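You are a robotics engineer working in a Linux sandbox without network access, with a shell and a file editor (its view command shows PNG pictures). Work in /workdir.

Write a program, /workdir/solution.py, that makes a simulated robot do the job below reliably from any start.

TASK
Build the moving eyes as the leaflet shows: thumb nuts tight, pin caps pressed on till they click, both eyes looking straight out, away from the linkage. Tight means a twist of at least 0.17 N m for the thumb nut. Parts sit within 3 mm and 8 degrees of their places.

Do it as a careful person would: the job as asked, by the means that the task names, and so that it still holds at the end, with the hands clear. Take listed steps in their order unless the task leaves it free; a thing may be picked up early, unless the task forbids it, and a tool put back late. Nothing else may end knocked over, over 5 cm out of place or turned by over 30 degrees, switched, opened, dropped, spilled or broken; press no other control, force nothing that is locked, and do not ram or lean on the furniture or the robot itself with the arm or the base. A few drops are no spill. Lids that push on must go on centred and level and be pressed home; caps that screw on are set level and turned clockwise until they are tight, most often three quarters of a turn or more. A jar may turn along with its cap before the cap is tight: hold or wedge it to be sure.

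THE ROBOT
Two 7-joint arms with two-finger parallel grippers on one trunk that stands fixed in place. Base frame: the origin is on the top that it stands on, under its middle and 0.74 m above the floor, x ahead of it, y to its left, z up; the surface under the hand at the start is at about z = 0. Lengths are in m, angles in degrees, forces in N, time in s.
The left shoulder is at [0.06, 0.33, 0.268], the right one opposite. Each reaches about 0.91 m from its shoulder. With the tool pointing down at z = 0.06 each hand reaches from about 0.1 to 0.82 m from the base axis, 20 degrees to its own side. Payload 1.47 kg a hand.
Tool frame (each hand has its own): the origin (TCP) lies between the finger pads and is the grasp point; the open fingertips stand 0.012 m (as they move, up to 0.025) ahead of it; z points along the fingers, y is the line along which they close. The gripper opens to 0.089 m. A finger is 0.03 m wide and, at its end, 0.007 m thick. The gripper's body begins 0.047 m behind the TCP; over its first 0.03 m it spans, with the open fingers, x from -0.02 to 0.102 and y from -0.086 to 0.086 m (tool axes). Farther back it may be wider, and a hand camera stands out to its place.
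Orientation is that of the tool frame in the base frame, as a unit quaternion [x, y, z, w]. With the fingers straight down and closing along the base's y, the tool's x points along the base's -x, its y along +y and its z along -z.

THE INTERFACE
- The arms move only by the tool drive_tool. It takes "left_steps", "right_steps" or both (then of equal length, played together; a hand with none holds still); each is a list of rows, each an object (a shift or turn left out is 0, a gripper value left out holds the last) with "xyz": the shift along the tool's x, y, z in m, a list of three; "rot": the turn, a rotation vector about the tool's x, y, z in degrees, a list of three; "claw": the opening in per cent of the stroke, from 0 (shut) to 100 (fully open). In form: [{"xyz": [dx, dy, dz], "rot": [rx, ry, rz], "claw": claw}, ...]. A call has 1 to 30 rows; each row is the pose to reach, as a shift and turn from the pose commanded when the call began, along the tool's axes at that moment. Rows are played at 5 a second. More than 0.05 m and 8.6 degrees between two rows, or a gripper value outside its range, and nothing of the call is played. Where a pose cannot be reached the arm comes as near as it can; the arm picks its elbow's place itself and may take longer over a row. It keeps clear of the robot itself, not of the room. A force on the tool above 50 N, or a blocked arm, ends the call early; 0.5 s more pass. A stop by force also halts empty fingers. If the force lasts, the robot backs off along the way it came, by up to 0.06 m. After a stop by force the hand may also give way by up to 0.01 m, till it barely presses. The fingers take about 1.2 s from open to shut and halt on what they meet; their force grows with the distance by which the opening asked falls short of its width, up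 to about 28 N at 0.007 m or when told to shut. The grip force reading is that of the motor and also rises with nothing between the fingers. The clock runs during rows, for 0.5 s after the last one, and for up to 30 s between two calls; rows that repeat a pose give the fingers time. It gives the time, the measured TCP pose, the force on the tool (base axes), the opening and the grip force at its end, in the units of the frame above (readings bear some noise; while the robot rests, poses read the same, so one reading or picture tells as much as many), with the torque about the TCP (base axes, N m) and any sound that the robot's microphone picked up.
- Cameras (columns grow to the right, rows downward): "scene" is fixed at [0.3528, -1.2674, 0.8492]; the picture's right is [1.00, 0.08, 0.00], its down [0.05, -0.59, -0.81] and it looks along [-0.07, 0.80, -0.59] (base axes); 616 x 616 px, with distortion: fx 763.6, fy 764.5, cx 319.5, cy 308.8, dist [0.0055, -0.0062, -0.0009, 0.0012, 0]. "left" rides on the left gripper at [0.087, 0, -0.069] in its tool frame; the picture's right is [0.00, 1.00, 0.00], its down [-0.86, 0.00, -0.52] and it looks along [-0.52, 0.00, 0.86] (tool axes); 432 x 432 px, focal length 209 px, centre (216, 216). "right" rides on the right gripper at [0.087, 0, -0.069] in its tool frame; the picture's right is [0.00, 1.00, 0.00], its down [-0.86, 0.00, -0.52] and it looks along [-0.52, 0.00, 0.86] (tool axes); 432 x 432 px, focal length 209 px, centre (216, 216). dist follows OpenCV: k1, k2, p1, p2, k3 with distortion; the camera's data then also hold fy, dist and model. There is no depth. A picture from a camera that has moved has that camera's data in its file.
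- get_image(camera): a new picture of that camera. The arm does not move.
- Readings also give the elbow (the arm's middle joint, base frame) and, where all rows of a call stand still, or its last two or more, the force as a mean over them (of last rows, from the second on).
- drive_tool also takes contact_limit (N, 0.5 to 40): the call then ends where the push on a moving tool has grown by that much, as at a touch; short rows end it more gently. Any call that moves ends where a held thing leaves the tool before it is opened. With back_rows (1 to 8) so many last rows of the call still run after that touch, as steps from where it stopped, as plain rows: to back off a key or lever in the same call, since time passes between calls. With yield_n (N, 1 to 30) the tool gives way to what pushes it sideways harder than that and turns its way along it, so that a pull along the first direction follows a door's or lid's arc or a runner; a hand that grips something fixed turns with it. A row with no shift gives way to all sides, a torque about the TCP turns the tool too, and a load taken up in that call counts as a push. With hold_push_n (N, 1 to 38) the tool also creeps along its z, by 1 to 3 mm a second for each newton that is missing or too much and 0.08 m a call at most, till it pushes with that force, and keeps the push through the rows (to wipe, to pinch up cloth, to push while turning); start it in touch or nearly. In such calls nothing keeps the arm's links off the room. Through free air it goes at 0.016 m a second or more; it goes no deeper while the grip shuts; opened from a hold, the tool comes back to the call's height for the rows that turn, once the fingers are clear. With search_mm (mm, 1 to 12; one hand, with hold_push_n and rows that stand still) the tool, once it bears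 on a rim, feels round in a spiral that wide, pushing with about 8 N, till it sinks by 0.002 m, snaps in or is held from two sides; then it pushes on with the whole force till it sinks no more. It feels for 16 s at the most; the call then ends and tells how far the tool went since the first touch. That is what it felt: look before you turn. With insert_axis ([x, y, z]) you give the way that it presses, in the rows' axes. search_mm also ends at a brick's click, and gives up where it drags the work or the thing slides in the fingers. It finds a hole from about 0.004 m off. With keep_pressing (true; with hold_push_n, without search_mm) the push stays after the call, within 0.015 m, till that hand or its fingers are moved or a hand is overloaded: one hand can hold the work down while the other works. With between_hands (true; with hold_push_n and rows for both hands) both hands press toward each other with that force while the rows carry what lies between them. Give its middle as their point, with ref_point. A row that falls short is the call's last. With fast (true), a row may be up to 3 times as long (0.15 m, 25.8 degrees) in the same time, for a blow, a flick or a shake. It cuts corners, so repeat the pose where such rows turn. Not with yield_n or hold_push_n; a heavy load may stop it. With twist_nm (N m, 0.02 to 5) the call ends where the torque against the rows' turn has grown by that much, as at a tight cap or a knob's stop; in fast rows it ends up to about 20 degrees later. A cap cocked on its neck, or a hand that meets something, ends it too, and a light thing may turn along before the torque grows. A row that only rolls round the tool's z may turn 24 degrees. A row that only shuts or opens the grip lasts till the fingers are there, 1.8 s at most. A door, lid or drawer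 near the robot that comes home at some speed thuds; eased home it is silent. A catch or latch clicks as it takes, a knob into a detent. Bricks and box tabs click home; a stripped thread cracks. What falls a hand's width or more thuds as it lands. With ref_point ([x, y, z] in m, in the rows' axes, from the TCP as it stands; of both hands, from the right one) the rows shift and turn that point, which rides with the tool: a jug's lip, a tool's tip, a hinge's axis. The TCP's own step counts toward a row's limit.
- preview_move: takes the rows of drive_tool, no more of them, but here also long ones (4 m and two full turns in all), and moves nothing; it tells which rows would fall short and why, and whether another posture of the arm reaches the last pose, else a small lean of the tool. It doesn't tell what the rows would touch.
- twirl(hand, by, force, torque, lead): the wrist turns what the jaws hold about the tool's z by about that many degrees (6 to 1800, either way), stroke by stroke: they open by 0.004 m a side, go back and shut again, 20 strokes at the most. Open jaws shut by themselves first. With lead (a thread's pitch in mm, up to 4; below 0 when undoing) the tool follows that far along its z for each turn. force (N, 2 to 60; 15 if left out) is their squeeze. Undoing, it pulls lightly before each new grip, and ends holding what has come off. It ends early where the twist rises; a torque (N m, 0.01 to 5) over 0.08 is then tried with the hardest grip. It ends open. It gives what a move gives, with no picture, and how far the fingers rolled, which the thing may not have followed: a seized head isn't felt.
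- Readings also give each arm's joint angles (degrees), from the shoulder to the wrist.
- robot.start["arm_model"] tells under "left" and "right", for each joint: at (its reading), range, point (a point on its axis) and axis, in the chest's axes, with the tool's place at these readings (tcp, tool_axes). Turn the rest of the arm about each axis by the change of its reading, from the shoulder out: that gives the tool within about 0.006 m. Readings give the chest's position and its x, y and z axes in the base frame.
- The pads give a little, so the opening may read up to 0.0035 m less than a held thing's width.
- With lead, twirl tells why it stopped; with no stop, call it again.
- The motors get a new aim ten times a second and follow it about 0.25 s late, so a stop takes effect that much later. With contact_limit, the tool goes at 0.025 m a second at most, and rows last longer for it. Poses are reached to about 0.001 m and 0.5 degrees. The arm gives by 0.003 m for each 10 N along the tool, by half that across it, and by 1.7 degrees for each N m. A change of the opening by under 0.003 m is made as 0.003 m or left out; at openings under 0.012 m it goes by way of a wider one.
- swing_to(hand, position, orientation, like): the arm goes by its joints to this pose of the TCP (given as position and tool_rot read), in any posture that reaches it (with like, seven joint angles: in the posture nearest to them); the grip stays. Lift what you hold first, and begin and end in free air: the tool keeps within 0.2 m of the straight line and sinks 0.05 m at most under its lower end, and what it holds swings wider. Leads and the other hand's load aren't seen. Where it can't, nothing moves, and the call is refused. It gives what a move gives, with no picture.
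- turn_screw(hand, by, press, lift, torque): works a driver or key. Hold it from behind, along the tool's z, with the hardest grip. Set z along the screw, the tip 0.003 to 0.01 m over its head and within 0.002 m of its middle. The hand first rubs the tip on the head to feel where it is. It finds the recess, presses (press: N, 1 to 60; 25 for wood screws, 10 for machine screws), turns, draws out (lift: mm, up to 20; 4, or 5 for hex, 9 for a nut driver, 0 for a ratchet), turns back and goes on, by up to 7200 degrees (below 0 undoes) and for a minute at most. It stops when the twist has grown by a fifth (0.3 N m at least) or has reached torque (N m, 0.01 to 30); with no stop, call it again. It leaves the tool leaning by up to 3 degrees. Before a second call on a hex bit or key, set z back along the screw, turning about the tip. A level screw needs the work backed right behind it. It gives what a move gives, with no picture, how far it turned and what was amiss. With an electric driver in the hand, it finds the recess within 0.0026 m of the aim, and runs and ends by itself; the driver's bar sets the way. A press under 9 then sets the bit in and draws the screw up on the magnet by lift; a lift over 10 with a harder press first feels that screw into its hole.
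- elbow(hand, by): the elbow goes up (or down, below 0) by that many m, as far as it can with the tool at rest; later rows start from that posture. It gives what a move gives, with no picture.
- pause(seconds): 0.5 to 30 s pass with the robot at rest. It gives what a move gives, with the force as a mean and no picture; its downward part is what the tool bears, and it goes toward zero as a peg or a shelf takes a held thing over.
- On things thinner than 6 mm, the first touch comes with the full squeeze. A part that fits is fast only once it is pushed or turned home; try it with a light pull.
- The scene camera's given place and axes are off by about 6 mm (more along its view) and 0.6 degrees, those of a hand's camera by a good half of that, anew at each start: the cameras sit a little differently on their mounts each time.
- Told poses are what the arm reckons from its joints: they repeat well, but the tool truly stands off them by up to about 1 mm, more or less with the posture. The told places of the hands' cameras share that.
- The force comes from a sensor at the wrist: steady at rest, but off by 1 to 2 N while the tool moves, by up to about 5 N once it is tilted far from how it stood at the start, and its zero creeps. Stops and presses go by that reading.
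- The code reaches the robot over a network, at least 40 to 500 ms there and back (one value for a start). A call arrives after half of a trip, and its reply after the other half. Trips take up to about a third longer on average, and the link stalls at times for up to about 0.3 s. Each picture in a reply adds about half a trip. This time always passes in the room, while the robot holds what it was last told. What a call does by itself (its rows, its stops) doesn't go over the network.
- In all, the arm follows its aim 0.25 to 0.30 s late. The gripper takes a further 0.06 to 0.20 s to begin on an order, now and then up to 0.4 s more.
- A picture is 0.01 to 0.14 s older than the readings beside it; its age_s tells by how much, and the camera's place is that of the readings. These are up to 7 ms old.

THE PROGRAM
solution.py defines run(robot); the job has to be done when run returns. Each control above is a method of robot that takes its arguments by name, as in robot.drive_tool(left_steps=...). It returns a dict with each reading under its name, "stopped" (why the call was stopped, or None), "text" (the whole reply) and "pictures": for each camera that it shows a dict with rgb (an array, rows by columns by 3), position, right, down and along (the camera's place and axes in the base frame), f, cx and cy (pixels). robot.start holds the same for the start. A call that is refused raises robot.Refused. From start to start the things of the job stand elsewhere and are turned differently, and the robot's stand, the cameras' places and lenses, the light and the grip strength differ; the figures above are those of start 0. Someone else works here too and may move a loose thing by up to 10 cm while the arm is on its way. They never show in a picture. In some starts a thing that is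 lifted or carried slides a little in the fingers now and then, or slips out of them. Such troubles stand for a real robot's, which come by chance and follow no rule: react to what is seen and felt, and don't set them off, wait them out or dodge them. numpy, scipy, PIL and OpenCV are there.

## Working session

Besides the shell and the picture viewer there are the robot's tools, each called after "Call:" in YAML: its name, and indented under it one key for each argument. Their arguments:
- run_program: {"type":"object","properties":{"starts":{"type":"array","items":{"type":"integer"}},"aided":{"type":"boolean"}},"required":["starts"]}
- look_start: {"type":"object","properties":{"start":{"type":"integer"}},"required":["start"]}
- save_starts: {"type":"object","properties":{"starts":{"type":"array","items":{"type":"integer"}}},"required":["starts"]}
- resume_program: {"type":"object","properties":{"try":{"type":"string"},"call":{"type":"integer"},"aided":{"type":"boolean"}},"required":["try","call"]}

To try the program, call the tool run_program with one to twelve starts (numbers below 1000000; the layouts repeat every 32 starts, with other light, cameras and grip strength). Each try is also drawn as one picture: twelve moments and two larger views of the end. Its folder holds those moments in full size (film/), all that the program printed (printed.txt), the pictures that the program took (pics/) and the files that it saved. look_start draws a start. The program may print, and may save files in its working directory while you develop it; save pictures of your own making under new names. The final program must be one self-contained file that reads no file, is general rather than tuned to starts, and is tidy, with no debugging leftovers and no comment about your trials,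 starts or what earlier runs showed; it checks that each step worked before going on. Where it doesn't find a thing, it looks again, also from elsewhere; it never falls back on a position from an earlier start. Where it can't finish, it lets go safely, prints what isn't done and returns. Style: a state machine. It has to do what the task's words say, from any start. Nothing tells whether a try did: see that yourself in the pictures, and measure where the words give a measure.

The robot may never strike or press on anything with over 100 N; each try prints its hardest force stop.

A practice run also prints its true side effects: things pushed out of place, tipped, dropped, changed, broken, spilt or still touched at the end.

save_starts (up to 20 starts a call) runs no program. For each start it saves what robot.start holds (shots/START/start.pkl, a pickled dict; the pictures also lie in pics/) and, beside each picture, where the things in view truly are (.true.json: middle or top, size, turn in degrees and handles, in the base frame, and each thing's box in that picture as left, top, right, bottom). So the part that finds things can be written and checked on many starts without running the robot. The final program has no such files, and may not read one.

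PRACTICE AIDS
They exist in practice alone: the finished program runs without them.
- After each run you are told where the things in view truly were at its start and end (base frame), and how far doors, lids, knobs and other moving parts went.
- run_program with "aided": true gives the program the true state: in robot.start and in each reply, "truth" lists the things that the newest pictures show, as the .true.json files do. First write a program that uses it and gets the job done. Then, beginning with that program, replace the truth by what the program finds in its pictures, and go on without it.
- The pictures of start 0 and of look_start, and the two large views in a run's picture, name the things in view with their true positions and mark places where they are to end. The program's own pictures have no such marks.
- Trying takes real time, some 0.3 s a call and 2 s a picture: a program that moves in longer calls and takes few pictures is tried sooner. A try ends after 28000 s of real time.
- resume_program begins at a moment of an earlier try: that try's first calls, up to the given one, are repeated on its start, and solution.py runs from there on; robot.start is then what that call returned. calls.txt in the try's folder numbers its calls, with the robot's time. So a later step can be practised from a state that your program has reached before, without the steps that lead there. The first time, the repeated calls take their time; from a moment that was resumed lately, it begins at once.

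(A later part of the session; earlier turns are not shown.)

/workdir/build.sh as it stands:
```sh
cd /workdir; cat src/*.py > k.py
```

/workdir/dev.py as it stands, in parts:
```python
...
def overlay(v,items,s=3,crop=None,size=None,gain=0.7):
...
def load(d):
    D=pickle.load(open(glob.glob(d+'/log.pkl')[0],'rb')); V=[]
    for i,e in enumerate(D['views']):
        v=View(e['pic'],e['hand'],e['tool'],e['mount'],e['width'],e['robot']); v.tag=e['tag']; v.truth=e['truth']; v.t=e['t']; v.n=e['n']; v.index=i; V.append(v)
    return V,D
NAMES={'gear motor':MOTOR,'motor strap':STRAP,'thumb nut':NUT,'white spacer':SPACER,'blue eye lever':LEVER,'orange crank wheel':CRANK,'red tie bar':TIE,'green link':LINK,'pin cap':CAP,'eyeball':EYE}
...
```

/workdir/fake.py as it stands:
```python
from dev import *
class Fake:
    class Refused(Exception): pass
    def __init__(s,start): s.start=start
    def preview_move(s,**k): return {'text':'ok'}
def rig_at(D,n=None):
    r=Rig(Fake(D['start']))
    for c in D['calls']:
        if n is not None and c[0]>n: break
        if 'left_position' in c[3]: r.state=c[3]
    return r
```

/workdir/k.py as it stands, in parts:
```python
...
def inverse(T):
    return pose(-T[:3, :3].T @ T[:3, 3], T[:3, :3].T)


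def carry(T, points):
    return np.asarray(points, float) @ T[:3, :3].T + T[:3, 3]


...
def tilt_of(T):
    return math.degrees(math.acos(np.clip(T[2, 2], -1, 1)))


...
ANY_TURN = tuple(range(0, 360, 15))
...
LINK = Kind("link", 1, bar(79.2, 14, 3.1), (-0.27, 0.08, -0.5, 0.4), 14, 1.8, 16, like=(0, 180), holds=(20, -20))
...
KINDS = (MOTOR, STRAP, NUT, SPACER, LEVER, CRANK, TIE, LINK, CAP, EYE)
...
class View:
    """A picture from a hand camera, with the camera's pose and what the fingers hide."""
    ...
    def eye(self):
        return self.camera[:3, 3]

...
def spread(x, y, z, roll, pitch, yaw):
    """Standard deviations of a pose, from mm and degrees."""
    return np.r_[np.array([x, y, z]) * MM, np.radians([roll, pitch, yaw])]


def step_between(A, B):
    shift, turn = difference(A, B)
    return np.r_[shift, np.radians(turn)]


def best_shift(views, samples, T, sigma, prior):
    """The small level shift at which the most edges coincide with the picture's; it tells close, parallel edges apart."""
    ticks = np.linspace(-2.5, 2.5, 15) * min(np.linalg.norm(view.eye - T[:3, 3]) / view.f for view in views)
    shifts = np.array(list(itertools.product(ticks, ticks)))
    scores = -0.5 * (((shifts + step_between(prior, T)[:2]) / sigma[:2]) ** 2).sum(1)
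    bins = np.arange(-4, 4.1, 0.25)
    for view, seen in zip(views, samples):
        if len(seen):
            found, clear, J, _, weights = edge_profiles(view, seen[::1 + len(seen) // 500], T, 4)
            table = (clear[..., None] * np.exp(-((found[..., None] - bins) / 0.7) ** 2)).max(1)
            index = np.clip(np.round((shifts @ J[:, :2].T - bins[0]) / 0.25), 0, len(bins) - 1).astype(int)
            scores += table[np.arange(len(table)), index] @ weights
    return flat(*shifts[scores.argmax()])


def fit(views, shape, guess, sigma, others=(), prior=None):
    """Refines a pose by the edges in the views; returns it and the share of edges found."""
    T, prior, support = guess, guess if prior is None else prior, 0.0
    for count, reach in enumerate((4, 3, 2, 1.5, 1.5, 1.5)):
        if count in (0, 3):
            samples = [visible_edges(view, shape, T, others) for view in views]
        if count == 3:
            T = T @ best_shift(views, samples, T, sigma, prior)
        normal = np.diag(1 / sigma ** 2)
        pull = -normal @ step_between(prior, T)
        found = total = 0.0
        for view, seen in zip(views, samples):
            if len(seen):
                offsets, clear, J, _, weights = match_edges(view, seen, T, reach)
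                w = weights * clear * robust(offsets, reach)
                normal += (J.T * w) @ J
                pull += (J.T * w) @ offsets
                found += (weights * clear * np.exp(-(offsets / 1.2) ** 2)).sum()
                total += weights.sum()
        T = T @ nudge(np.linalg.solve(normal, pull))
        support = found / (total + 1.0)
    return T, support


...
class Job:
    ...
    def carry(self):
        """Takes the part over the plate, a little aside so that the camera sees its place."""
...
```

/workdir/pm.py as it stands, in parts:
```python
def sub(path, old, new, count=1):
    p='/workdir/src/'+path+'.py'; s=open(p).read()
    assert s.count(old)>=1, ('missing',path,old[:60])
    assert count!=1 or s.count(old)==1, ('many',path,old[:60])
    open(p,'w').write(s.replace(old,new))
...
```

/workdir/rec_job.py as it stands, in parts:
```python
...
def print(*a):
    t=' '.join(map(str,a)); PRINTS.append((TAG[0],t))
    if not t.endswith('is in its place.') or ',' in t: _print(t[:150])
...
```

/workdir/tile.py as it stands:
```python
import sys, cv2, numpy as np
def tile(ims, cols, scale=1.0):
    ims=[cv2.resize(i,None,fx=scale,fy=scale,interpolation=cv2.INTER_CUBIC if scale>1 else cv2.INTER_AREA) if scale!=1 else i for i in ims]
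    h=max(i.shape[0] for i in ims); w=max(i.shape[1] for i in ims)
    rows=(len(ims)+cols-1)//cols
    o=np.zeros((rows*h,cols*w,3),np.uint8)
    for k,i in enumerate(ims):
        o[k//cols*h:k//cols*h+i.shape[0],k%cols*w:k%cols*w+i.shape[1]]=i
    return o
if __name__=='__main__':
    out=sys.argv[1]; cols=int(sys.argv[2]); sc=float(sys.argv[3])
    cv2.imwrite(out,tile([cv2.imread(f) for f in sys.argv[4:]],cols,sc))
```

```bash
cd /workdir; cat src/la_rescue.py; cat d27.py; cat e9.py; cat ev.py
```

```text
# ---------------------------------------------------------------- standing a fallen part up

@dataclasses.dataclass(eq=False)
class Rescue:
    """How a part that lies anyhow is taken, and in which pose it is let go."""
    score: float
    part: Part
    pick: np.ndarray
    width: float
    rest: np.ndarray        # its pose over the spot as it is let go
    hand: str = None
    spot: np.ndarray = None

    @property
    def grasp(self):
        return inverse(self.part.pose) @ self.pick

    @property
    def opening(self):
        return self.width + RELEASE_OPENING


def pinches(part):
    """Yields the nearly level lines along which a part can be pinched, with its width there and the points that bear."""
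    kind, up = part.kind, part.pose[2, :3]
    body = np.vstack([solid.corners for solid in kind.shape.solids[:2 if kind is MOTOR else 1]])
    low, high = body.min(0), body.max(0)
    ticks = [np.linspace(a + MM, b - MM, round((b - a) / (2 * MM))) for a, b in zip(low, high)]
    options = [(axis, high[k] - low[k], itertools.product(*ticks[:k], [(low[k] + high[k]) / 2], *ticks[k + 1:]))
               for k, axis in enumerate(np.eye(3))]
    if kind.round:
        waist = [kind.shape.solids[0].centre] if kind is EYE else [UP * z for z in ticks[2]]
        angles = math.atan2(up[0], -up[1]) + np.radians(np.arange(0, 180, 20))
        options = [(np.array([math.cos(a), math.sin(a), 0]), kind.width * MM, waist) for a in angles] + options[2:] * (kind is SPACER)
    for axis, width, points in options:
        if abs(axis @ up) < (0.3 if kind.round else 0.6) and width < STROKE - RELEASE_OPENING:
            yield part.pose[:3, :3] @ axis, width, carry(part.pose, list(points))


def clutches(line, width, points, hand, floor):
    """Yields tool poses that shut along a line on these points and keep the hand over a level, each with how firm it holds."""
    reach, anchors = finger_reach(width), []
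    for point in sorted(points, key=lambda point: np.linalg.norm(point - points.mean(0))):
        if all(np.linalg.norm(point - anchor) > 0.3 * np.ptp(points, axis=0).max() for anchor in anchors):
            anchors.append(point)
    down = unit(line * line[2] - UP)
    for y, lean, anchor, aside, depth in itertools.product((line, -line), range(-70, 51, 10), anchors, (-12, -7, 0, 7, 12), (2, 5, 9)):
        T = pose(anchor, np.c_[np.cross(y, down), y, down]) @ turned(y=lean) @ flat(aside * MM, 0, depth * MM - reach)
        T = raised(T, max(0.0, floor + 1.5 * MM - carry(T, hand)[:, 2].min()))
        x, _, z = carry(inverse(T), points).T
        inside = np.sort(np.minimum(0.015 - abs(x), reach - z))[-3:]
        yield T, min(inside.mean() / (4 * MM), 1.0) * (1 - abs(x.mean()) / 0.2)


def landings(part, line):
    """Turns that bring a part toward upright before it is let go, and for each what it is worth once the part has settled."""
    corners = carry(pose(axes=part.pose[:3, :3]), part.kind.shape.corners - part.kind.middle)
    aside = unit(np.cross(line, UP))
    axes = [unit(np.cross(part.pose[:3, 2], UP) + 1e-6 * line)] if tilt_of(part.pose) < 160 else [line, -line, aside, -aside]
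    turns, worths = [], []
    for axis in axes:
        angles = tilt_of(part.pose) % 5 + np.arange(-45, 226, 5)
        R = Rotation.from_rotvec(np.outer(angles, axis), degrees=True).as_matrix()
        heights = np.pad(-(R[:, 2] @ corners.T).min(1), 1, constant_values=1.0)
        rests = np.arange(len(angles))
        for _ in angles:
            rests += np.argmin([heights[rests + 1], heights[rests], heights[rests + 2]], axis=0).choose([0, -1, 1])
        tilts = np.degrees(np.arccos(np.clip(R[rests, 2] @ part.pose[:3, 2], -1, 1)))
        worth = np.where(tilts < 10, 1.0, np.where(tilts < tilt_of(part.pose) - 40, 0.4, 0.12 * (tilts < tilt_of(part.pose) + 10)))
        turns.append(R)
        worths.append(ndimage.minimum_filter1d(worth, 5) * np.clip(1 - abs(angles - angles[rests]) / 80, 0, 1))
    turns = np.vstack(turns)
    return turns, np.concatenate(worths), (turns[:, 2] @ corners.T).min(1)


def rescues(part):
    """The ways to take a part and let it go low over the table, judged by the hand's own shape alone; the best first."""
    middle, options = carry(part.pose, part.kind.middle), []
    for line, width, points in pinches(part):
        hand = hand_points(round((width + RELEASE_OPENING) / MM))
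        hand = hand[ConvexHull(hand).vertices]
        turns, worths, feet = landings(part, line)
        for T, firmness in clutches(line, width, points, hand, max(0.0, carry(part.pose, part.kind.shape.corners)[:, 2].min())):
            if firmness > 0.4:
                falls = np.maximum(feet - (turns[:, 2] @ (carry(T, hand) - middle).T).min(1) + 1.5 * MM, 0)
                leans = np.degrees(np.arccos(np.clip(-turns[:, 2] @ T[:3, 2], -1, 1)))
                scores = worths * np.maximum(1 - falls / 0.016, 0) * (leans < 72) * (1 - leans / 200)
                k = scores.argmax()
                rest = pose(UP * (falls[k] - feet[k]), turns[k] @ part.pose[:3, :3]) @ pose(-part.kind.middle)
                options.append(Rescue(scores[k] * firmness * (1 - (180 - tilt_of(T)) / 200), part, T, width, rest))
    return sorted((option for option in options if option.score > 0.02), key=lambda option: -option.score)


def plan_rescue(planner, part):
    """The best rescue that an arm can make among the things that stand around, or None."""
    bench, best = planner.bench, None
    things = bench.around(but=part) + bench.assembly()
    spots = {hand: planner.free_spots([hand], part.pose[:3, 3])[:4] for hand in HANDS}
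    for option in rescues(part)[:2500]:
        if best and option.score < 1.2 * best.score:
            break
        room = (finger_gap(option.pick, option.opening, things + [(part.kind.shape, part.pose)]) - 0.5 * MM) / (2 * MM)
        if option.score * min(room, 1.0) <= (1.1 * best.score if best else 0.0):
            continue
        for hand in HANDS:
            move = dataclasses.replace(option, hand=hand, score=min(room, planner.comfort(hand, option.pick, option.opening, [], MM)))
            for spot, yaw in itertools.product(spots[hand], range(0, 360, 45)):
                if option.score * math.sqrt(move.score) <= (1.1 * best.score if best else 0.0):
                    break
                found = planner.set_down(move, spot, yaw)
                found.score = option.score * math.sqrt(max(found.score, 0.0))
                if found.score > (best.score if best else 0.0):
                    best = found
    return best
from fake import *
import sys,re
np.set_printoptions(precision=3,suppress=True)
KN={k.name:k for k in KINDS}
def bench_at(D,s):
    rig=rig_at(D); mv=Mover(rig); X=D['extra']
    b=Bench(X['floor'],X['tints'],[np.zeros(3)]+[a.shoulder for a in rig.arms.values()])
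    b.relief.clear=np.unpackbits(X['clear'])[:b.relief.clear.size].reshape(b.relief.clear.shape)>0; b.relief.bare=X['bare']; b.gaps=X['gaps']; b.room=b.fixtures(); mv.room=b.room
    b.plate=s['plate']; b.loose=[Part(KN[n],T,m,r) for n,T,m,r in s['loose']]; b.fitted={k:Part([x for x in STEPS if x.name==k][0].kind,T) for k,T in s['fitted'].items()}
    return b,mv,Planner(mv,b)
def desc(m):
    if m is None: return None
    G=m.spot@m.grasp; x=carry(inverse(m.pick),carry(m.part.pose,m.part.kind.middle))
    return f"score {m.score:.2f} {m.hand} w{m.width*1e3:.0f} lean {180-tilt_of(m.pick):.0f}->{180-tilt_of(G):.0f} tilt->{tilt_of(m.spot):.0f} fall {carry(m.spot,m.part.kind.shape.corners)[:,2].min()*1e3:.1f} com {x*1e3}"
if __name__=='__main__':
    D=pickle.load(open('runs/021_start12/log.pkl','rb')); s=[e for e in D['events'] if e['tag']=='4:choose'][0]['snap']
    b,mv,pl=bench_at(D,s); spot=pl.free_spots(HANDS,b.plate[:3,3])[0]; print(spot)
    for kind,R in ((SPACER,turned(y=90)),(CAP,turned(y=90)),(CAP,turned(y=180)),(NUT,turned(y=90)),(NUT,turned(y=180)),(NUT,turned(y=37)),(CRANK,turned(y=90)),(CRANK,turned(y=150)),(EYE,turned(y=144)),(EYE,turned(y=90)),
                   (LEVER,turned(x=90)),(LEVER,turned(x=180)@turned(y=8)),(TIE,turned(x=90)),(TIE,turned(x=117)),(LINK,turned(x=90)),(STRAP,turned(x=90)),(MOTOR,turned(x=90)),(MOTOR,turned(x=140))):
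        T=flat(*spot[:2],-carry(R,kind.shape.corners)[:,2].min(),40)@R; t0=time.time()
        print(kind.name,round(tilt_of(T)),desc(plan_rescue(pl,Part(kind,T))),f'{time.time()-t0:.0f}s')

# ---- drop experiment
import random as _random
def _exp(self):
    rng=_random.Random(int(self.rig.tool('left')[0,3]*1e5)); rb=self.rig.robot
    TN={'gear motor':MOTOR,'motor strap':STRAP,'thumb nut':NUT,'white spacer':SPACER,'blue eye lever':LEVER,'orange crank wheel':CRANK,'red tie bar':TIE,'green link':LINK,'pin cap':CAP,'eyeball':EYE}
    mode=rng.choice([0,0,1]) if MODE is None else MODE
    parts=sorted(self.bench.loose,key=lambda p:-KINDS.index(p.kind) if p.kind is not EYE else 5)
    for i,part in enumerate(parts):
      try:
        if part not in self.bench.loose:
            c=[p for p in self.bench.loose if p.kind is part.kind and apart(p.pose,part.pose)[0]<0.02]
            if not c: continue
            part=c[0]
        g=self.planner.grasps(part,(0,))
        if not g or g[0].score<0.3: continue
        self.move=g[0]
        if self.approach() is not State.GRASP: continue
        self.grasp(); h=self.hand; kind=part.kind
        onplate=rng.random()<0.45
        spots=self.planner.free_spots([h],self.tool[:3,3])
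        target=carry(self.bench.plate,(rng.uniform(-.09,.09),rng.uniform(-.07,.07),0)) if onplate else rng.choice(spots[:4])
        z=rng.choice([0.095,0.105,0.125]); v=rng.choice([0.044,0.02]); lean=rng.choice([0,0,0,25]) if not mode else rng.choice([30,45,-30])
        r,b=self.rig.arms[h].polar(target); a=math.radians(rng.uniform(0,360)); d=np.array([math.cos(a),math.sin(a),0])
        T=downward(*target[:2],z+0.02*bool(lean),b+180+rng.uniform(-60,60))@(turned(y=lean) if rng.random()<0.7 else turned(x=lean))
        TAG[0]='go'; self.travel(h,pose(-d*v*3.5)@T,pose(d*v*2.5)@T)
        rows=self.rig.rows(h,[pose(d*v*(k-2.5))@T for k in range(6)]); rows+=[dict(rows[-1]),dict(rows[-1])]
        for r_ in rows[1:]: r_['claw']=100*(kind.width+15)/89
        self.rig.drive(h,rows); self.hold(None); self.rig.call('pause',seconds=1.5)
        self.rig.grip(h,STROKE)
        got=None
        for k,roll in enumerate((110,200,290)):
            TAG[0]=f'drop{i}:{kind.name}:{k}'
            c=target if got is None else np.array(got['centre'])
            for back in (0,0.05,0.1):
                r,b=self.rig.arms[h].polar(c)
                U=flat(*c[:2],0,b)@flat(-back*(1 if r>0.45 else -1))@downward(0,0,0.13,roll)
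                if self.planner.comfort(h,U,STROKE,self.bench.clutter(),0.02)>0.1:
                    try: self.travel(h,U)
                    except NoWay: continue
                    self.look_round(h)
                    old=[p.pose[:2,3] for p in parts[i+1:] if p.kind is kind]
                    cand=[t for t in rb.truth if TN.get(t['name']) is kind]
                    got=min(cand,key=lambda t:np.linalg.norm(np.array(t['centre'][:2])-c[:2]),default=None)
                    break
        _print(kind.name[-6:],'P' if onplate else 'T',z,v,lean,got and (round(1e3*np.linalg.norm(np.array(got['centre'][:2])-target[:2])),got['tilt'],round(1e3*got['foot_top_z'][0])))
      except Trouble as t:
        _print('trouble',str(t)[:50])
        if self.in_hand is not None: self.rig.grip(self.hand,STROKE); self.hold(None)
        self.rise(max(0,0.14-self.tool[2,3]))
    return State.END
Job.choose=_exp
MODE=0
import sys,re,pickle,glob
import numpy as np
d='runs/'+sys.argv[1]; pat=sys.argv[2] if len(sys.argv)>2 else '.'; full=len(sys.argv)>3
D=pickle.load(open(d+'/log.pkl','rb')); t=0;v0=0
for e in D['events']:
    if re.search(pat,e['tag']):
        m=e['snap'] and e['snap']['move']
        x=f" {m['hand'][0]} turn{m['turn']} lean{m['lean']} hold{m['hold']} st{m['seat_turn']} sc{m['score']:.2f} {m['pose'][:2,3].round(3)} {'' if m['spot'] is None else m['spot'][:2,3].round(2)}" if m and 'choose' in e['tag'] else ''
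        print(f"{e['tag']} n{e['n0']}-{e['n']} v{v0}-{e['views']} real{e['real']:.0f} cpu{e['cpu']:.0f} dt{e['t']-t:.0f}{x}",e['out'] if not e['out'].startswith('State') else '')
        if full:
            for c in D['calls']:
                if e['n0']<c[0]<=e['n'] and c[1] not in('get_image','preview_move'):
                    h='left' if 'left_steps' in c[2] or c[2].get('hand')=='left' else 'right'; r=c[3]
                    print('   ',c[0],c[1][:5],h[0],{k:(len(v) if 'steps' in k else v) for k,v in c[2].items() if k!='hand'},np.array(r[h+'_position']).round(4),'F',r[h+'_ft_force'],'w',r[h+'_grip_width'],r['stopped'] or '',r.get('heard',''))
    t=e['t']; v0=e['views']
```

```bash
cd /workdir; cat d23.py; python3 d23.py 021 2>&1 | cut -c1-220 | head -70
```

```text
from dev import *
import sys,re
np.set_printoptions(precision=1,suppress=True)
KN={k.name:k for k in KINDS}
def near(e,kind,p):
    c=[t for t in e['truth'] or [] if NAMES.get(t['name']) is kind]
    return min(c,key=lambda t:np.linalg.norm(np.array(t['centre'][:2])-p[:2]),default=None)
for r in sorted(glob.glob('runs/'+sys.argv[1]+'*')):
    D=pickle.load(open(r+'/log.pkl','rb')); W=D['views']; out=[]; ref=None; v0=0
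    for ev in D['events']:
        vs=W[v0:ev['views']]; v0=ev['views']; s=ev['snap']; st=ev['tag'].split(':')[1]
        if s is None or not s['move']: continue
        k=KN[s['move']['kind']]
        if vs and ('between the' in ev['out'] or 'not where' in ev['out']):
            t=near(vs[-1],k,s['move']['pose'][:3,3])
            out.append(f"{ev['tag']} v{v0-1} off {None if t is None else round(1e3*np.linalg.norm(np.array(t['centre'][:2])-s['move']['pose'][:2,3]))}")
        if vs and st in('grasp','carry','aim') and s['in_hand'] is not None:
            e=vs[-1]; t=near(e,k,(e['tool']@s['in_hand'])[:3,3])
            if t:
                c=carry(inverse(e['tool']),t['centre'])*1e3
                if st=='grasp': ref=c,0
                elif ref is not None and (np.abs(c-ref[0])[[0,2]].max()>2 or abs(t['tilt']-ref[1])>2):
                    out.append(f"{ev['tag']} v{v0-1} SLIDE {c-ref[0]} tilt{t['tilt']}"); ref=c,t['tilt']
        if 'left the tool' in ev['out'] or 'apart' in ev['out']:
            c=[c for c in D['calls'] if c[0]<=ev['n'] and 'left_position' in c[3]][-1]; p=np.array(c[3][s['move']['hand']+'_position'])
            t=near(W[v0],k,p); out.append(f"{ev['tag']} v{v0} SLIP at {p*1e3} -> {t and (t['centre'],t['tilt'])}")
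    print(r[9:],' | '.join(out)[:520])
start10 1:aim v32 SLIDE [0.2 1.9 2.5] tilt0 | 2:grasp v35 off 4 | 2:grasp v38 off 4 | 2:grasp v41 off 4 | 2:carry v45 SLIDE [ 0.2 -0.8  2.6] tilt0 | 5:carry v92 SLIP at [291.8   9.3 122.3] -> ([0.256, -0.127, 0.018], 0)
start11 0:approach v22 off 7 | 4:grasp v85 off 93 | 6:carry v101 SLIDE [-0.9 -2.   1.3] tilt3 | 6:carry v106 SLIP at [239.2 -60.6 112.7] -> ([0.243, -0.022, 0.013], 0) | 11:carry v144 SLIDE [-249.6 -146.7   77.9] tilt0 |
start12 12:carry v129 SLIDE [-191.4  -44.4   76.7] tilt0 | 12:aim v130 SLIDE [  1.9  25.  -19.8] tilt0 | 14:carry v139 SLIDE [-189.8  -41.1  124.3] tilt0 | 14:aim v140 SLIDE [ -2.3  24.9 -16. ] tilt0
start17 0:grasp v23 off 86 | 4:carry v80 SLIP at [ 280.7 -145.3   98.4] -> ([0.276, -0.143, 0.018], 0) | 4:grasp v82 off 5
start2 0:grasp v23 off 65 | 1:carry v85 SLIDE [ 0.5 -5.  -1.2] tilt5 | 1:carry v94 SLIDE [-0.3 -2.1 -1.6] tilt6
start21 0:grasp v23 off 72 | 3:carry v55 SLIP at [ 484.2 -282.6   97.4] -> ([0.566, -0.319, 0.007], 0) | 3:approach v56 off 94 | 6:carry v94 SLIDE [1.  0.4 1.4] tilt3 | 11:carry v119 SLIDE [-114.  -528.8   74.8] tilt0 | 
start3 11:carry v166 SLIDE [-400.9  -17.8   78. ] tilt0 | 11:aim v167 SLIDE [  1.8  27.9 -18.5] tilt0 | 13:carry v176 SLIDE [-195.7  -58.    77.3] tilt0 | 13:aim v177 SLIDE [  0.   24.1 -11.2] tilt0
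start4 2:approach v33 off 4 | 12:carry v117 SLIDE [111.5  88.5  77.5] tilt0 | 12:aim v118 SLIDE [ -1.7  27.7 -19.9] tilt0 | 13:carry v122 SLIDE [ 111.1 -293.5   78.3] tilt0 | 13:aim v123 SLIDE [ -0.8  27.7 -11.8] tilt0
start6 6:carry v82 SLIDE [0.1 0.9 1.4] tilt4 | 7:grasp v95 off 70 | 12:carry v129 SLIDE [  29.4 -121.4   75.9] tilt0 | 12:aim v130 SLIDE [ -1.3  30.1 -18.5] tilt0 | 13:carry v134 SLIDE [-84.7 -62.7  32.9] tilt0 | 13:aim 
start7 5:grasp v74 off 51 | 7:aim v93 SLIDE [-2.5 -1.9  0.3] tilt0 | 12:grasp v118 off 234 | 12:grasp v121 off 234 | 12:grasp v124 off 234 | 12:carry v128 SLIDE [ -85.1 -167.2   76.1] tilt0 | 12:aim v129 SLIDE [  0.6  22
start8 1:approach v27 off 5 | 1:approach v30 off 2 | 1:approach v33 off 3 | 2:approach v41 off 5 | 9:grasp v113 off 3 | 12:carry v145 SLIDE [-20.9 -31.5  31.5] tilt0 | 12:aim v146 SLIDE [ -2.2  27.8 -18.5] tilt0 | 13:car
start9 2:grasp v35 off 56 | 11:carry v125 SLIDE [ 119.1 -389.2   78.3] tilt0 | 11:aim v126 SLIDE [ -5.6  18.6 -21.8] tilt0 | 14:carry v140 SLIDE [-190.1  -73.8   82. ] tilt0 | 14:aim v141 SLIDE [ -2.3  28.7 -16.4] tilt0
```

```bash
cd /workdir; cat dev.py | head -60; cat pm.py; python3 - <<'E'
import pickle
D=pickle.load(open('runs/021_start2/log.pkl','rb'))
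print(D['views'][85]['truth'][:3])
E
```

```text
from k import *
import pickle,time
from tile import tile
np.set_printoptions(precision=3,suppress=True,linewidth=200)
MOUNT0=pose((0.0867,0,-0.0694),np.array([[0,1,0],unit([-0.856,0,-0.517]),unit([-0.517,0,0.856])]).T)
def mkview(e,mount=MOUNT0,src='tool'):
    p=e['pic']; C=pose(p['position'],Rotation.from_matrix(np.array([p['right'],p['down'],p['along']]).T).as_matrix())
    T=C@inverse(MOUNT0)
    if src=='tool': T[:3,3]=e['tools'][e['hand']][:3,3]
    return View(p,T,mount,e['widths'][e['hand']])
def overlay(v,items,s=3,crop=None,size=None,gain=0.7):
    im=(255*(v.rgb[...,::-1]/230.).clip(0,1)**gain).astype(np.uint8)
    pts=[]
    for k,(shape,T) in enumerate(items):
        sm=visible_edges(v,shape,T,items[:k]+items[k+1:]); pts.append(v.project(carry(T,sm[:,:3])))
    if crop=='auto':
        P=v.project(carry(items[0][1],items[0][0].corners)); c=(P.min(0)+P.max(0))/2; r=(P.max(0)-P.min(0)).max()/2*1.15+5
        size=size or 300; s=size/2/r; o=c-r; W=H=size
    else: o=np.array([-.5,-.5]); W=int(432*s); H=int(360*s)
    im=cv2.warpAffine(im,np.array([[s,0,-s*o[0]],[0,s,-s*o[1]]]),(W,H),flags=cv2.INTER_CUBIC)
    for k,P in enumerate(pts):
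        for p in (P-o)*s: cv2.circle(im,(int(p[0]*8),int(p[1]*8)),8,[(0,255,0),(255,0,255),(255,255,0)][min(k,2)],-1,cv2.LINE_AA,3)
    return im
def bundle(groups,builder,params,free,fitmount=True,psig=2.0,its=(6,5,4,3,3,2,2,2,1.5,1.5,1.5,1.5),tsig=None,vsig=None):
    """groups: list of [views,T]; each has own pose. Shared mount per call."""
    P=dict(params); P0=dict(params); G=len(groups); nf=len(free)
    tsig=spread(10,10,2,0.3,0.3,10) if tsig is None else tsig
    T0=[g[1].copy() for g in groups]
    for reach in its:
        sh=builder(**P); shs=[builder(**{**P,k:P[k]+1e-3}) for k in free]
        n=nf+6+6*G; A=np.zeros((n,n)); b=np.zeros(n); stats=[]
        for gi,g in enumerate(groups):
            for v in g[0]:
                T=g[1]; eye=carry(inverse(T),v.eye); S=sh.samples(eye); idx=np.flatnonzero(sh.facing(S,eye))
                idx=idx[v.unhidden(carry(T,S[idx,:3]),g[2] if len(g)>2 else ())]; idx=idx[~sh.hides(eye,S[idx,:3],-0.12e-3)]
                if not len(idx): continue
                r,Js,Jc,w,c=match_edges(v,S[idx],T,reach)
                J=np.zeros((len(r),n))
                for j,s2 in enumerate(shs):
                    S2=s2.samples(eye)
                    if len(S2)==len(S): J[:,j]=((S2[idx,:3]-S[idx,:3])*Js[:,:3]).sum(1)/1e-3
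                if fitmount: J[:,nf:nf+6]=Jc
                J[:,nf+6+6*gi:nf+12+6*gi]=Js
                ww=w*c*robust(r,reach); A+=(J.T*ww)@J; b+=(J.T*ww)@r; stats.append((np.sqrt((w*c*r*r).sum()/(w*c).sum()),(w*c*np.exp(-(r/1.2)**2)).sum()/w.sum()))
            sl=slice(nf+6+6*gi,nf+12+6*gi); A[sl,sl]+=np.diag(1/tsig**2); b[sl]-=step_between(T0[gi],g[1])/tsig**2
        A[:nf,:nf]+=np.eye(nf)/psig**2; b[:nf]-=np.array([P[k]-P0[k] for k in free])/psig**2
        A[nf:nf+6,nf:nf+6]+=np.diag(1/spread(3,3,3,1,1,1)**2)
        d=np.linalg.solve(A,b)
        for j,k in enumerate(free): P[k]+=d[j]
        for gi,g in enumerate(groups):
            g[1]=g[1]@nudge(d[nf+6+6*gi:nf+12+6*gi])
            for v in g[0]: v.mount=v.mount@nudge(d[nf:nf+6])
    sd=np.sqrt(np.diag(np.linalg.inv(A)))
    print(' '.join(f'{k}={P[k]:.2f}({sd[j]:.2f})' for j,k in enumerate(free))); print('rms,support',np.mean(stats,0))
    return P
def tri(obs):
    A=np.zeros((3,3));b=np.zeros(3)
    for v,p in obs:
        d=unit(v.rays(np.array(p,float))); M=np.eye(3)-np.outer(d,d); A+=M; b+=M@v.eye
    return np.linalg.solve(A,b)
def sub(path, old, new, count=1):
    p='/workdir/src/'+path+'.py'; s=open(p).read()
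    assert s.count(old)>=1, ('missing',path,old[:60])
    assert count!=1 or s.count(old)==1, ('many',path,old[:60])
    open(p,'w').write(s.replace(old,new))
def between(path, start, end, new):
    p='/workdir/src/'+path+'.py'; s=open(p).read()
    assert s.count(start)==1, ('start',path,start,s.count(start))
    a=s.index(start); b=s.index(end,a+1) if end else len(s)
    open(p,'w').write(s[:a]+new+s[b:])
[{'name': 'eye drive plate', 'centre': [0.326, -0.149, 0.024], 'size': [0.225, 0.173, 0.047], 'yaw': -43.0, 'tilt': 0, 'foot_top_z': [0.0, 0.047]}, {'name': 'white spacer', 'centre': [0.498, -0.186, 0.009], 'size': [0.018, 0.018, 0.018], 'yaw': 24.0, 'tilt': 0, 'foot_top_z': [0.0, 0.018]}, {'name': 'blue eye lever', 'centre': [0.402, -0.019, 0.013], 'size': [0.063, 0.018, 0.026], 'yaw': -97.0, 'tilt': 0, 'foot_top_z': [0.0, 0.026]}]
```

```bash
cd /workdir; python3 - <<'E'
from pm import *
sub('e_vision','''def fit(views, shape, guess, sigma, others=(), prior=None):
    """Refines a pose by the edges in the views; returns it and the share of edges found."""
    T, prior, support = guess, guess if prior is None else prior, 0.0
''','''def fit(views, shape, guess, sigma, others=(), frame=None):
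    """Refines a pose by the edges in the views; returns it and the share of edges found.

    The guess may be off by sigma, in its own axes or in those of a frame.
    """
    axes = np.kron(np.eye(2), np.eye(3) if frame is None else guess[:3, :3].T @ frame[:3, :3])
    T, stiffness, support = guess, axes / sigma ** 2 @ axes.T, 0.0
''')
sub('e_vision','''            T = T @ best_shift(views, samples, T, sigma, prior)
        normal = np.diag(1 / sigma ** 2)
        pull = -normal @ step_between(prior, T)
''','''            T = T @ best_shift(views, samples, T, stiffness[:2, :2], guess)
        normal = stiffness.copy()
        pull = -normal @ step_between(guess, T)
''')
sub('e_vision','def best_shift(views, samples, T, sigma, prior):','def best_shift(views, samples, T, stiffness, guess):')
sub('e_vision','''    scores = -0.5 * (((shifts + step_between(prior, T)[:2]) / sigma[:2]) ** 2).sum(1)
''','''    away = shifts + step_between(guess, T)[:2]
    scores = -0.5 * (away @ stiffness * away).sum(1)
''')
E
grep -n "prior" src/*.py; sh build.sh; sed -n 60,140p dev.py | grep -n "def \|NAMES"; cat fake.py | head -40
```

```text
3:def load(d):
8:NAMES={'gear motor':MOTOR,'motor strap':STRAP,'thumb nut':NUT,'white spacer':SPACER,'blue eye lever':LEVER,'orange crank wheel':CRANK,'red tie bar':TIE,'green link':LINK,'pin cap':CAP,'eyeball':EYE}
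9:def tpose(t):
11:def all_truth(V):
from dev import *
class Fake:
    class Refused(Exception): pass
    def __init__(s,start): s.start=start
    def preview_move(s,**k): return {'text':'ok'}
def rig_at(D,n=None):
    r=Rig(Fake(D['start']))
    for c in D['calls']:
        if n is not None and c[0]>n: break
        if 'left_position' in c[3]: r.state=c[3]
    return r
```

```bash
cd /workdir; sed -n 60,140p dev.py; cat > d28.py <<'E'
from dev import *
import sys,glob
np.set_printoptions(precision=1,suppress=True)
KN={k.name:k for k in KINDS}
rows=[]
for r in sorted(glob.glob('runs/'+sys.argv[1]+'*')):
    D=pickle.load(open(r+'/log.pkl','rb')); W=D['views']; base=None
    for i,e in enumerate(W):
        st=e['tag'].split(':')[-1]; s=e['before']
        if st=='grasp': base=None
        if st not in('carry','aim') or s['in_hand'] is None: continue
        if base is None: base=s['in_hand']
        k=KN[s['move']['kind']]; v=View(e['pic'],e['hand'],e['tool'],e['mount'],e['width'],e['robot']); G=e['tool']@base
        spin=0.01 if k.like is ANY_TURN else (2 if k.round else 0.5)
        T1,s1=fit([v],k.shape,G,spread(1.0,0.5,0.5,0.3,0.3,spin),frame=e['tool'])
        T2,s2=fit([v],k.shape,G,spread(2.5,0.5,2.5,0.3,4,spin),frame=e['tool'])
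        T2,s2=fit([v],k.shape,T2,spread(1.5,0.3,1.5,0.2,2,spin),frame=e['tool'])
        c=[t for t in e['truth'] or [] if NAMES.get(t['name']) is k]
        t=min(c,key=lambda t:np.linalg.norm(np.array(t['centre'])-G[:3,3]),default=None)
        mid=np.array([0,0,k.height/2]); mid[:2]=(k.shape.corners.min(0)+k.shape.corners.max(0))[:2]/2
        def err(T): return (carry(inverse(e['tool']),carry(T,mid))-carry(inverse(e['tool']),t['centre']))*1e3 if t and np.linalg.norm(np.array(t['centre'])-carry(G,mid))<0.01 else np.full(3,np.nan)
        rows.append((r[9:],i,e['tag'],k.name,err(G),err(T1),err(T2),tilt_of(T2),t and t['tilt'],s1,s2,(carry(inverse(e['tool']),carry(T2,mid))-carry(inverse(e['tool']),carry(G,mid)))*1e3))
pickle.dump(rows,open('tmp/d28.pkl','wb'))
for k in KINDS:
    R=[x for x in rows if x[3]==k.name]
    print(k.name,len(R),*[f"{np.nanmedian([x[j] for x in R],0)}±{np.nanstd([x[j] for x in R],0)}" for j in (4,5,6)],'tilt',np.percentile([x[7] for x in R],[50,90]))
for x in rows:
    if np.linalg.norm(x[11])>2.2 or x[7]>2.5 or (x[8] or 0)>1 or np.nanmax(np.r_[abs(x[4]),0])>2.2: print(*x[:3],x[4],x[5],x[6],f'{x[7]:.1f}',x[8],f'{x[9]:.2f} {x[10]:.2f}')
E
python3 d28.py 021 2>&1 | cut -c1-200
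```

```text
    return np.linalg.solve(A,b)
import glob
def load(d):
    D=pickle.load(open(glob.glob(d+'/log.pkl')[0],'rb')); V=[]
    for i,e in enumerate(D['views']):
        v=View(e['pic'],e['hand'],e['tool'],e['mount'],e['width'],e['robot']); v.tag=e['tag']; v.truth=e['truth']; v.t=e['t']; v.n=e['n']; v.index=i; V.append(v)
    return V,D
NAMES={'gear motor':MOTOR,'motor strap':STRAP,'thumb nut':NUT,'white spacer':SPACER,'blue eye lever':LEVER,'orange crank wheel':CRANK,'red tie bar':TIE,'green link':LINK,'pin cap':CAP,'eyeball':EYE}
def tpose(t):
    return flat(t['centre'][0],t['centre'][1],t['foot_top_z'][0],t['yaw']-90*(t['name'] in('eyeball','orange crank wheel')))
def all_truth(V):
    T=[]
    for v in V:
        for t in v.truth or []:
            if not any(u['name']==t['name'] and np.hypot(u['centre'][0]-t['centre'][0],u['centre'][1]-t['centre'][1])<0.003 for u in T): T.append(t)
    return T
SURVEYS=sorted(glob.glob('runs/014_*'))+['runs/012_start0','runs/012_start15']
gear motor 68 [-0.4  0.3  0.5]±[0.6 0.4 0.4] [-0.4 -0.1  0.5]±[0.6 0.4 0.4] [-0.1 -0.1  0.1]±[0.8 0.4 0.6] tilt [0.4 0.7]
motor strap 72 [-0.3  0.2  0.2]±[0.7 0.4 0.5] [-0.1  0.1  0.2]±[1.  0.5 0.6] [-0.3  0.2  0.4]±[1.  0.5 0.8] tilt [0.7 1.5]
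thumb nut 46 [ 0.1 -0.2  0. ]±[0.5 0.5 0.7] [ 0.  -0.1  0. ]±[0.6 0.6 0.7] [-0.2 -0.1  0.3]±[0.6 0.6 0.5] tilt [0.9 2.1]
spacer 42 [-0.4  0.   0.1]±[0.6 0.5 0.4] [-0.4  0.1  0.1]±[0.5 0.4 0.4] [-0.1  0.1 -0.1]±[0.7 0.5 0.5] tilt [0.4 1.4]
eye lever 84 [0.1 0.1 0.4]±[0.6 0.4 0.5] [0.2 0.3 0.3]±[0.6 0.4 0.5] [0.3 0.3 0.1]±[0.6 0.5 0.6] tilt [0.5 0.9]
crank wheel 18 [-0.2  0.3  0.5]±[0.5 0.6 0.2] [-0.1 -0.   0.5]±[0.5 0.6 0.2] [-0.2 -0.   0.6]±[0.8 0.6 0.5] tilt [0.7 1.3]
tie bar 18 [-0.1  0.   0.4]±[0.4 0.4 0.3] [-0.1 -0.   0.3]±[0.3 0.5 0.3] [0.4 0.1 0.1]±[0.4 0.5 0.6] tilt [0.5 1. ]
link 30 [ 0.1  0.  -0.2]±[2.2 0.3 0.5] [ 0.3  0.1 -0.3]±[2.2 0.4 0.5] [ 0.4  0.  -0.2]±[2.1 0.4 0.6] tilt [0.5 0.8]
pin cap 72 [-0.4  0.1  0. ]±[0.5 0.4 0.6] [-0.4  0.1  0.1]±[0.6 0.5 0.5] [-0.7  0.1  0.5]±[0.6 0.5 0.5] tilt [0.5 1.1]
eyeball 36 [-0.8  0.1 -0.3]±[0.5 0.3 0.4] [-0.4 -0.1 -0.5]±[0.5 0.5 0.4] [ 0.3  0.  -1.1]±[0.7 0.5 0.8] tilt [0.7 1.6]
start10 32 1:aim [-0.5 -0.6 -2.4] [ 0.  -0.6 -2.3] [-0.3 -0.6 -0.2] 0.5 0 0.55 0.68
start10 45 2:carry [ 0.2  0.7 -2. ] [ 0.9  1.2 -1.8] [-0.1  1.   0.2] 2.5 0 0.54 0.74
start10 46 2:aim [ 0.1 -0.2 -2.2] [ 0.8  0.1 -2. ] [ 0.   0.2 -0.3] 2.4 0 0.49 0.72
start11 47 2:carry [-0.1 -0.7 -0.4] [-0.4 -0.7 -0.4] [-0.7 -0.9  0. ] 2.7 1 0.62 0.75
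start11 101 6:carry [ 0.4  0.3 -0.9] [-0.1  0.1 -1. ] [ 0.3 -0.1 -0.5] 2.5 3 0.61 0.66
start11 102 6:aim [ 0.4 -0.3 -0.7] [-0.1 -0.5 -0.8] [ 0.2 -0.6 -0.4] 2.0 3 0.62 0.63
start11 130 10:carry [ 3.8  0.2 -0.4] [ 3.7  0.  -0.4] [ 4.   0.  -0.3] 0.4 1 0.49 0.50
start11 131 10:aim [ 4.9 -0.   0.2] [ 5.1 -0.   0.3] [ 5.2 -0.   0.4] 0.6 0 0.48 0.48
start11 132 10:carry [ 4.5 -0.2 -0. ] [ 4.6 -0.3  0. ] [ 4.7 -0.3  0.1] 0.4 0 0.52 0.53
start11 133 10:aim [ 4.5 -0.2 -0.4] [ 4.9 -0.3 -0.3] [ 4.8 -0.3 -0.3] 0.4 0 0.46 0.47
start11 134 10:carry [ 4.1  0.7 -0.1] [ 4.1  0.6 -0.1] [4.2 0.5 0.2] 0.6 0 0.48 0.50
start11 135 10:aim [ 4.7 -0.3  0.4] [ 5.  -0.3  0.5] [ 5.1 -0.3  0.7] 0.3 0 0.49 0.49
start11 171 16:aim [-0.7  0.1 -0.7] [-0.5 -0.3 -1. ] [ 1.  -0.4 -2.8] 0.3 0 0.74 0.83
start12 33 1:carry [2.1 0.6 0.5] [3.5 0.6 0.7] [1.7 0.5 0.5] 3.2 0 0.52 0.62
start12 151 16:aim [-0.6  0.1 -0.2] [-0.3  0.1 -0.6] [ 0.8  0.1 -1.9] 0.4 0 0.80 0.87
start2 85 1:carry [-0.8 -0.   1.2] [-0.4 -0.6  1.2] [-0.2 -0.6  0.9] 0.2 5 0.54 0.50
start2 86 1:aim [-0.5  0.2  0.7] [ 0.3 -0.4  0.8] [ 0.4 -0.4  0.9] 0.2 5 0.56 0.56
start2 93 1:aim [-0.5  0.5  0.6] [-0.4  0.5  0.5] [-0.4  0.5  0.3] 0.9 2 0.55 0.57
start2 94 1:carry [-0.3  0.1  1.7] [ 1.  -0.3  1.8] [ 1.1 -0.4  1.4] 0.8 6 0.53 0.61
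start2 95 1:aim [-0.3  0.3  1.4] [ 1.1 -0.3  1.5] [ 1.6 -0.3  0.7] 0.6 7 0.53 0.55
start2 123 1:carry [0.2 0.2 0.4] [-0.   0.3  0.3] [ 0.1  0.3 -0. ] 0.5 2 0.55 0.59
start2 124 1:aim [-0.5 -0.1  0.3] [-0.9 -0.1  0.2] [-0.8 -0.1 -0. ] 1.0 2 0.55 0.60
start2 132 1:carry [-0.   0.8  0.7] [0.4 0.1 0.7] [-0.1  0.7  0.5] 0.5 2 0.54 0.52
start21 94 6:carry [-1.  -0.3 -1.1] [ 0.5  0.1 -0.7] [-0.   0.1 -0.3] 2.8 3 0.64 0.75
start21 95 6:aim [-1.1  0.4 -0.5] [-0.9  0.6 -0.5] [-0.5  0.7 -0.7] 0.5 3 0.53 0.58
start21 145 16:aim [-1.  -0.3 -0. ] [-0.7 -0.4 -0.1] [ 0.8 -0.2 -2. ] 0.5 0 0.75 0.86
start3 187 15:aim [-1.2 -0.  -0.4] [-1.1  0.2 -0.5] [ 1.   0.5 -3. ] 0.3 0 0.64 0.75
start6 82 6:carry [-0.5 -0.4 -0.8] [-1.4 -0.2 -1. ] [-0.7 -0.2 -0.8] 2.0 4 0.59 0.62
start6 83 6:aim [-0.4 -0.5 -0.8] [-1.2 -0.2 -1. ] [ 0.2 -0.2 -1.8] 1.1 3 0.58 0.63
start6 84 6:carry [ 0.1 -0.7 -0.2] [-0.9 -0.5 -0.4] [-0.2 -0.5 -0.8] 0.9 4 0.64 0.66
start6 85 6:aim [-0.2 -0.2 -0.8] [-1.2  0.1 -1.1] [ 0.6  0.  -2.4] 1.9 4 0.66 0.70
start6 86 6:carry [ 0.3  0.  -0.1] [-0.7  0.1 -0.4] [ 0.   0.1 -0.8] 0.9 4 0.65 0.68
start6 87 6:aim [-0.2 -0.4  0. ] [-1.2 -0.1 -0.3] [ 0.3 -0.2 -1.8] 0.9 4 0.63 0.67
start6 150 16:aim [-0.8 -0.2  0.3] [-0.3 -0.1 -0.3] [ 0.7  0.  -1.4] 0.5 0 0.83 0.89
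start8 122 10:carry [ 4.5  0.1 -1.1] [ 4.4  0.1 -1. ] [ 3.7  0.1 -0.4] 1.5 1 0.63 0.67
start8 123 10:aim [ 4.6  0.5 -1.4] [ 4.5  0.5 -1.2] [ 4.1  0.4 -1.1] 0.7 1 0.63 0.67
start8 124 10:carry [ 4.4  0.5 -0.8] [ 4.2  0.7 -0.9] [ 4.   0.7 -0.9] 0.4 1 0.62 0.64
start8 125 10:aim [ 3.8  0.6 -0.5] [ 3.7  0.8 -0.6] [ 3.4  0.8 -0.6] 0.5 1 0.64 0.67
start8 126 10:carry [ 4.2  0.6 -0.9] [ 4.1  0.8 -0.9] [ 3.8  0.8 -1.1] 0.7 0 0.59 0.64
start8 127 10:aim [ 4.2  0.  -1.5] [ 4.2  0.2 -1.5] [ 4.3  0.2 -1. ] 0.2 0 0.64 0.66
start9 151 16:aim [-0.7  0.  -0.3] [-0.2 -0.4 -0.8] [ 1.  -0.4 -2.1] 0.1 1 0.82 0.90
```

```bash
cd /workdir; cat > d29.py <<'E'
from dev import *
import sys,glob
np.set_printoptions(precision=1,suppress=True)
KN={k.name:k for k in KINDS}
ims=[]
for r,idx in (('021_start11',(128,129,130)),('021_start8',(120,121,122))):
    D=pickle.load(open('runs/'+r+'/log.pkl','rb')); W=D['views']
    for i in idx:
        e=W[i]; s=e['before']; v=View(e['pic'],e['hand'],e['tool'],e['mount'],e['width'],e['robot'])
        t=[t for t in e['truth'] if NAMES.get(t['name']) is LINK][0]
        G=s['move']['pose'] if s['in_hand'] is None else e['tool']@s['in_hand']
        print(e['tag'],s['move']['hold'],s['move']['turn'],carry(inverse(G),t['centre'])*1e3)
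        ims.append(overlay(v,[(LINK.shape,G)],crop='auto',size=480))
cv2.imwrite('tmp/a.png',np.vstack([np.hstack(ims[:3]),np.hstack(ims[3:])]))
E
python3 d29.py
```

```text
10:approach -20 0 [3.4 2.5 4. ]
10:grasp -20 0 [3.4 2.5 4. ]
10:carry -20 0 [ 3.8 -0.2  3.6]
10:approach -20 180 [-4.7 -1.2  4. ]
10:grasp -20 180 [-4.7 -1.2  4. ]
10:carry -20 180 [-4.6  0.1  3.9]
```

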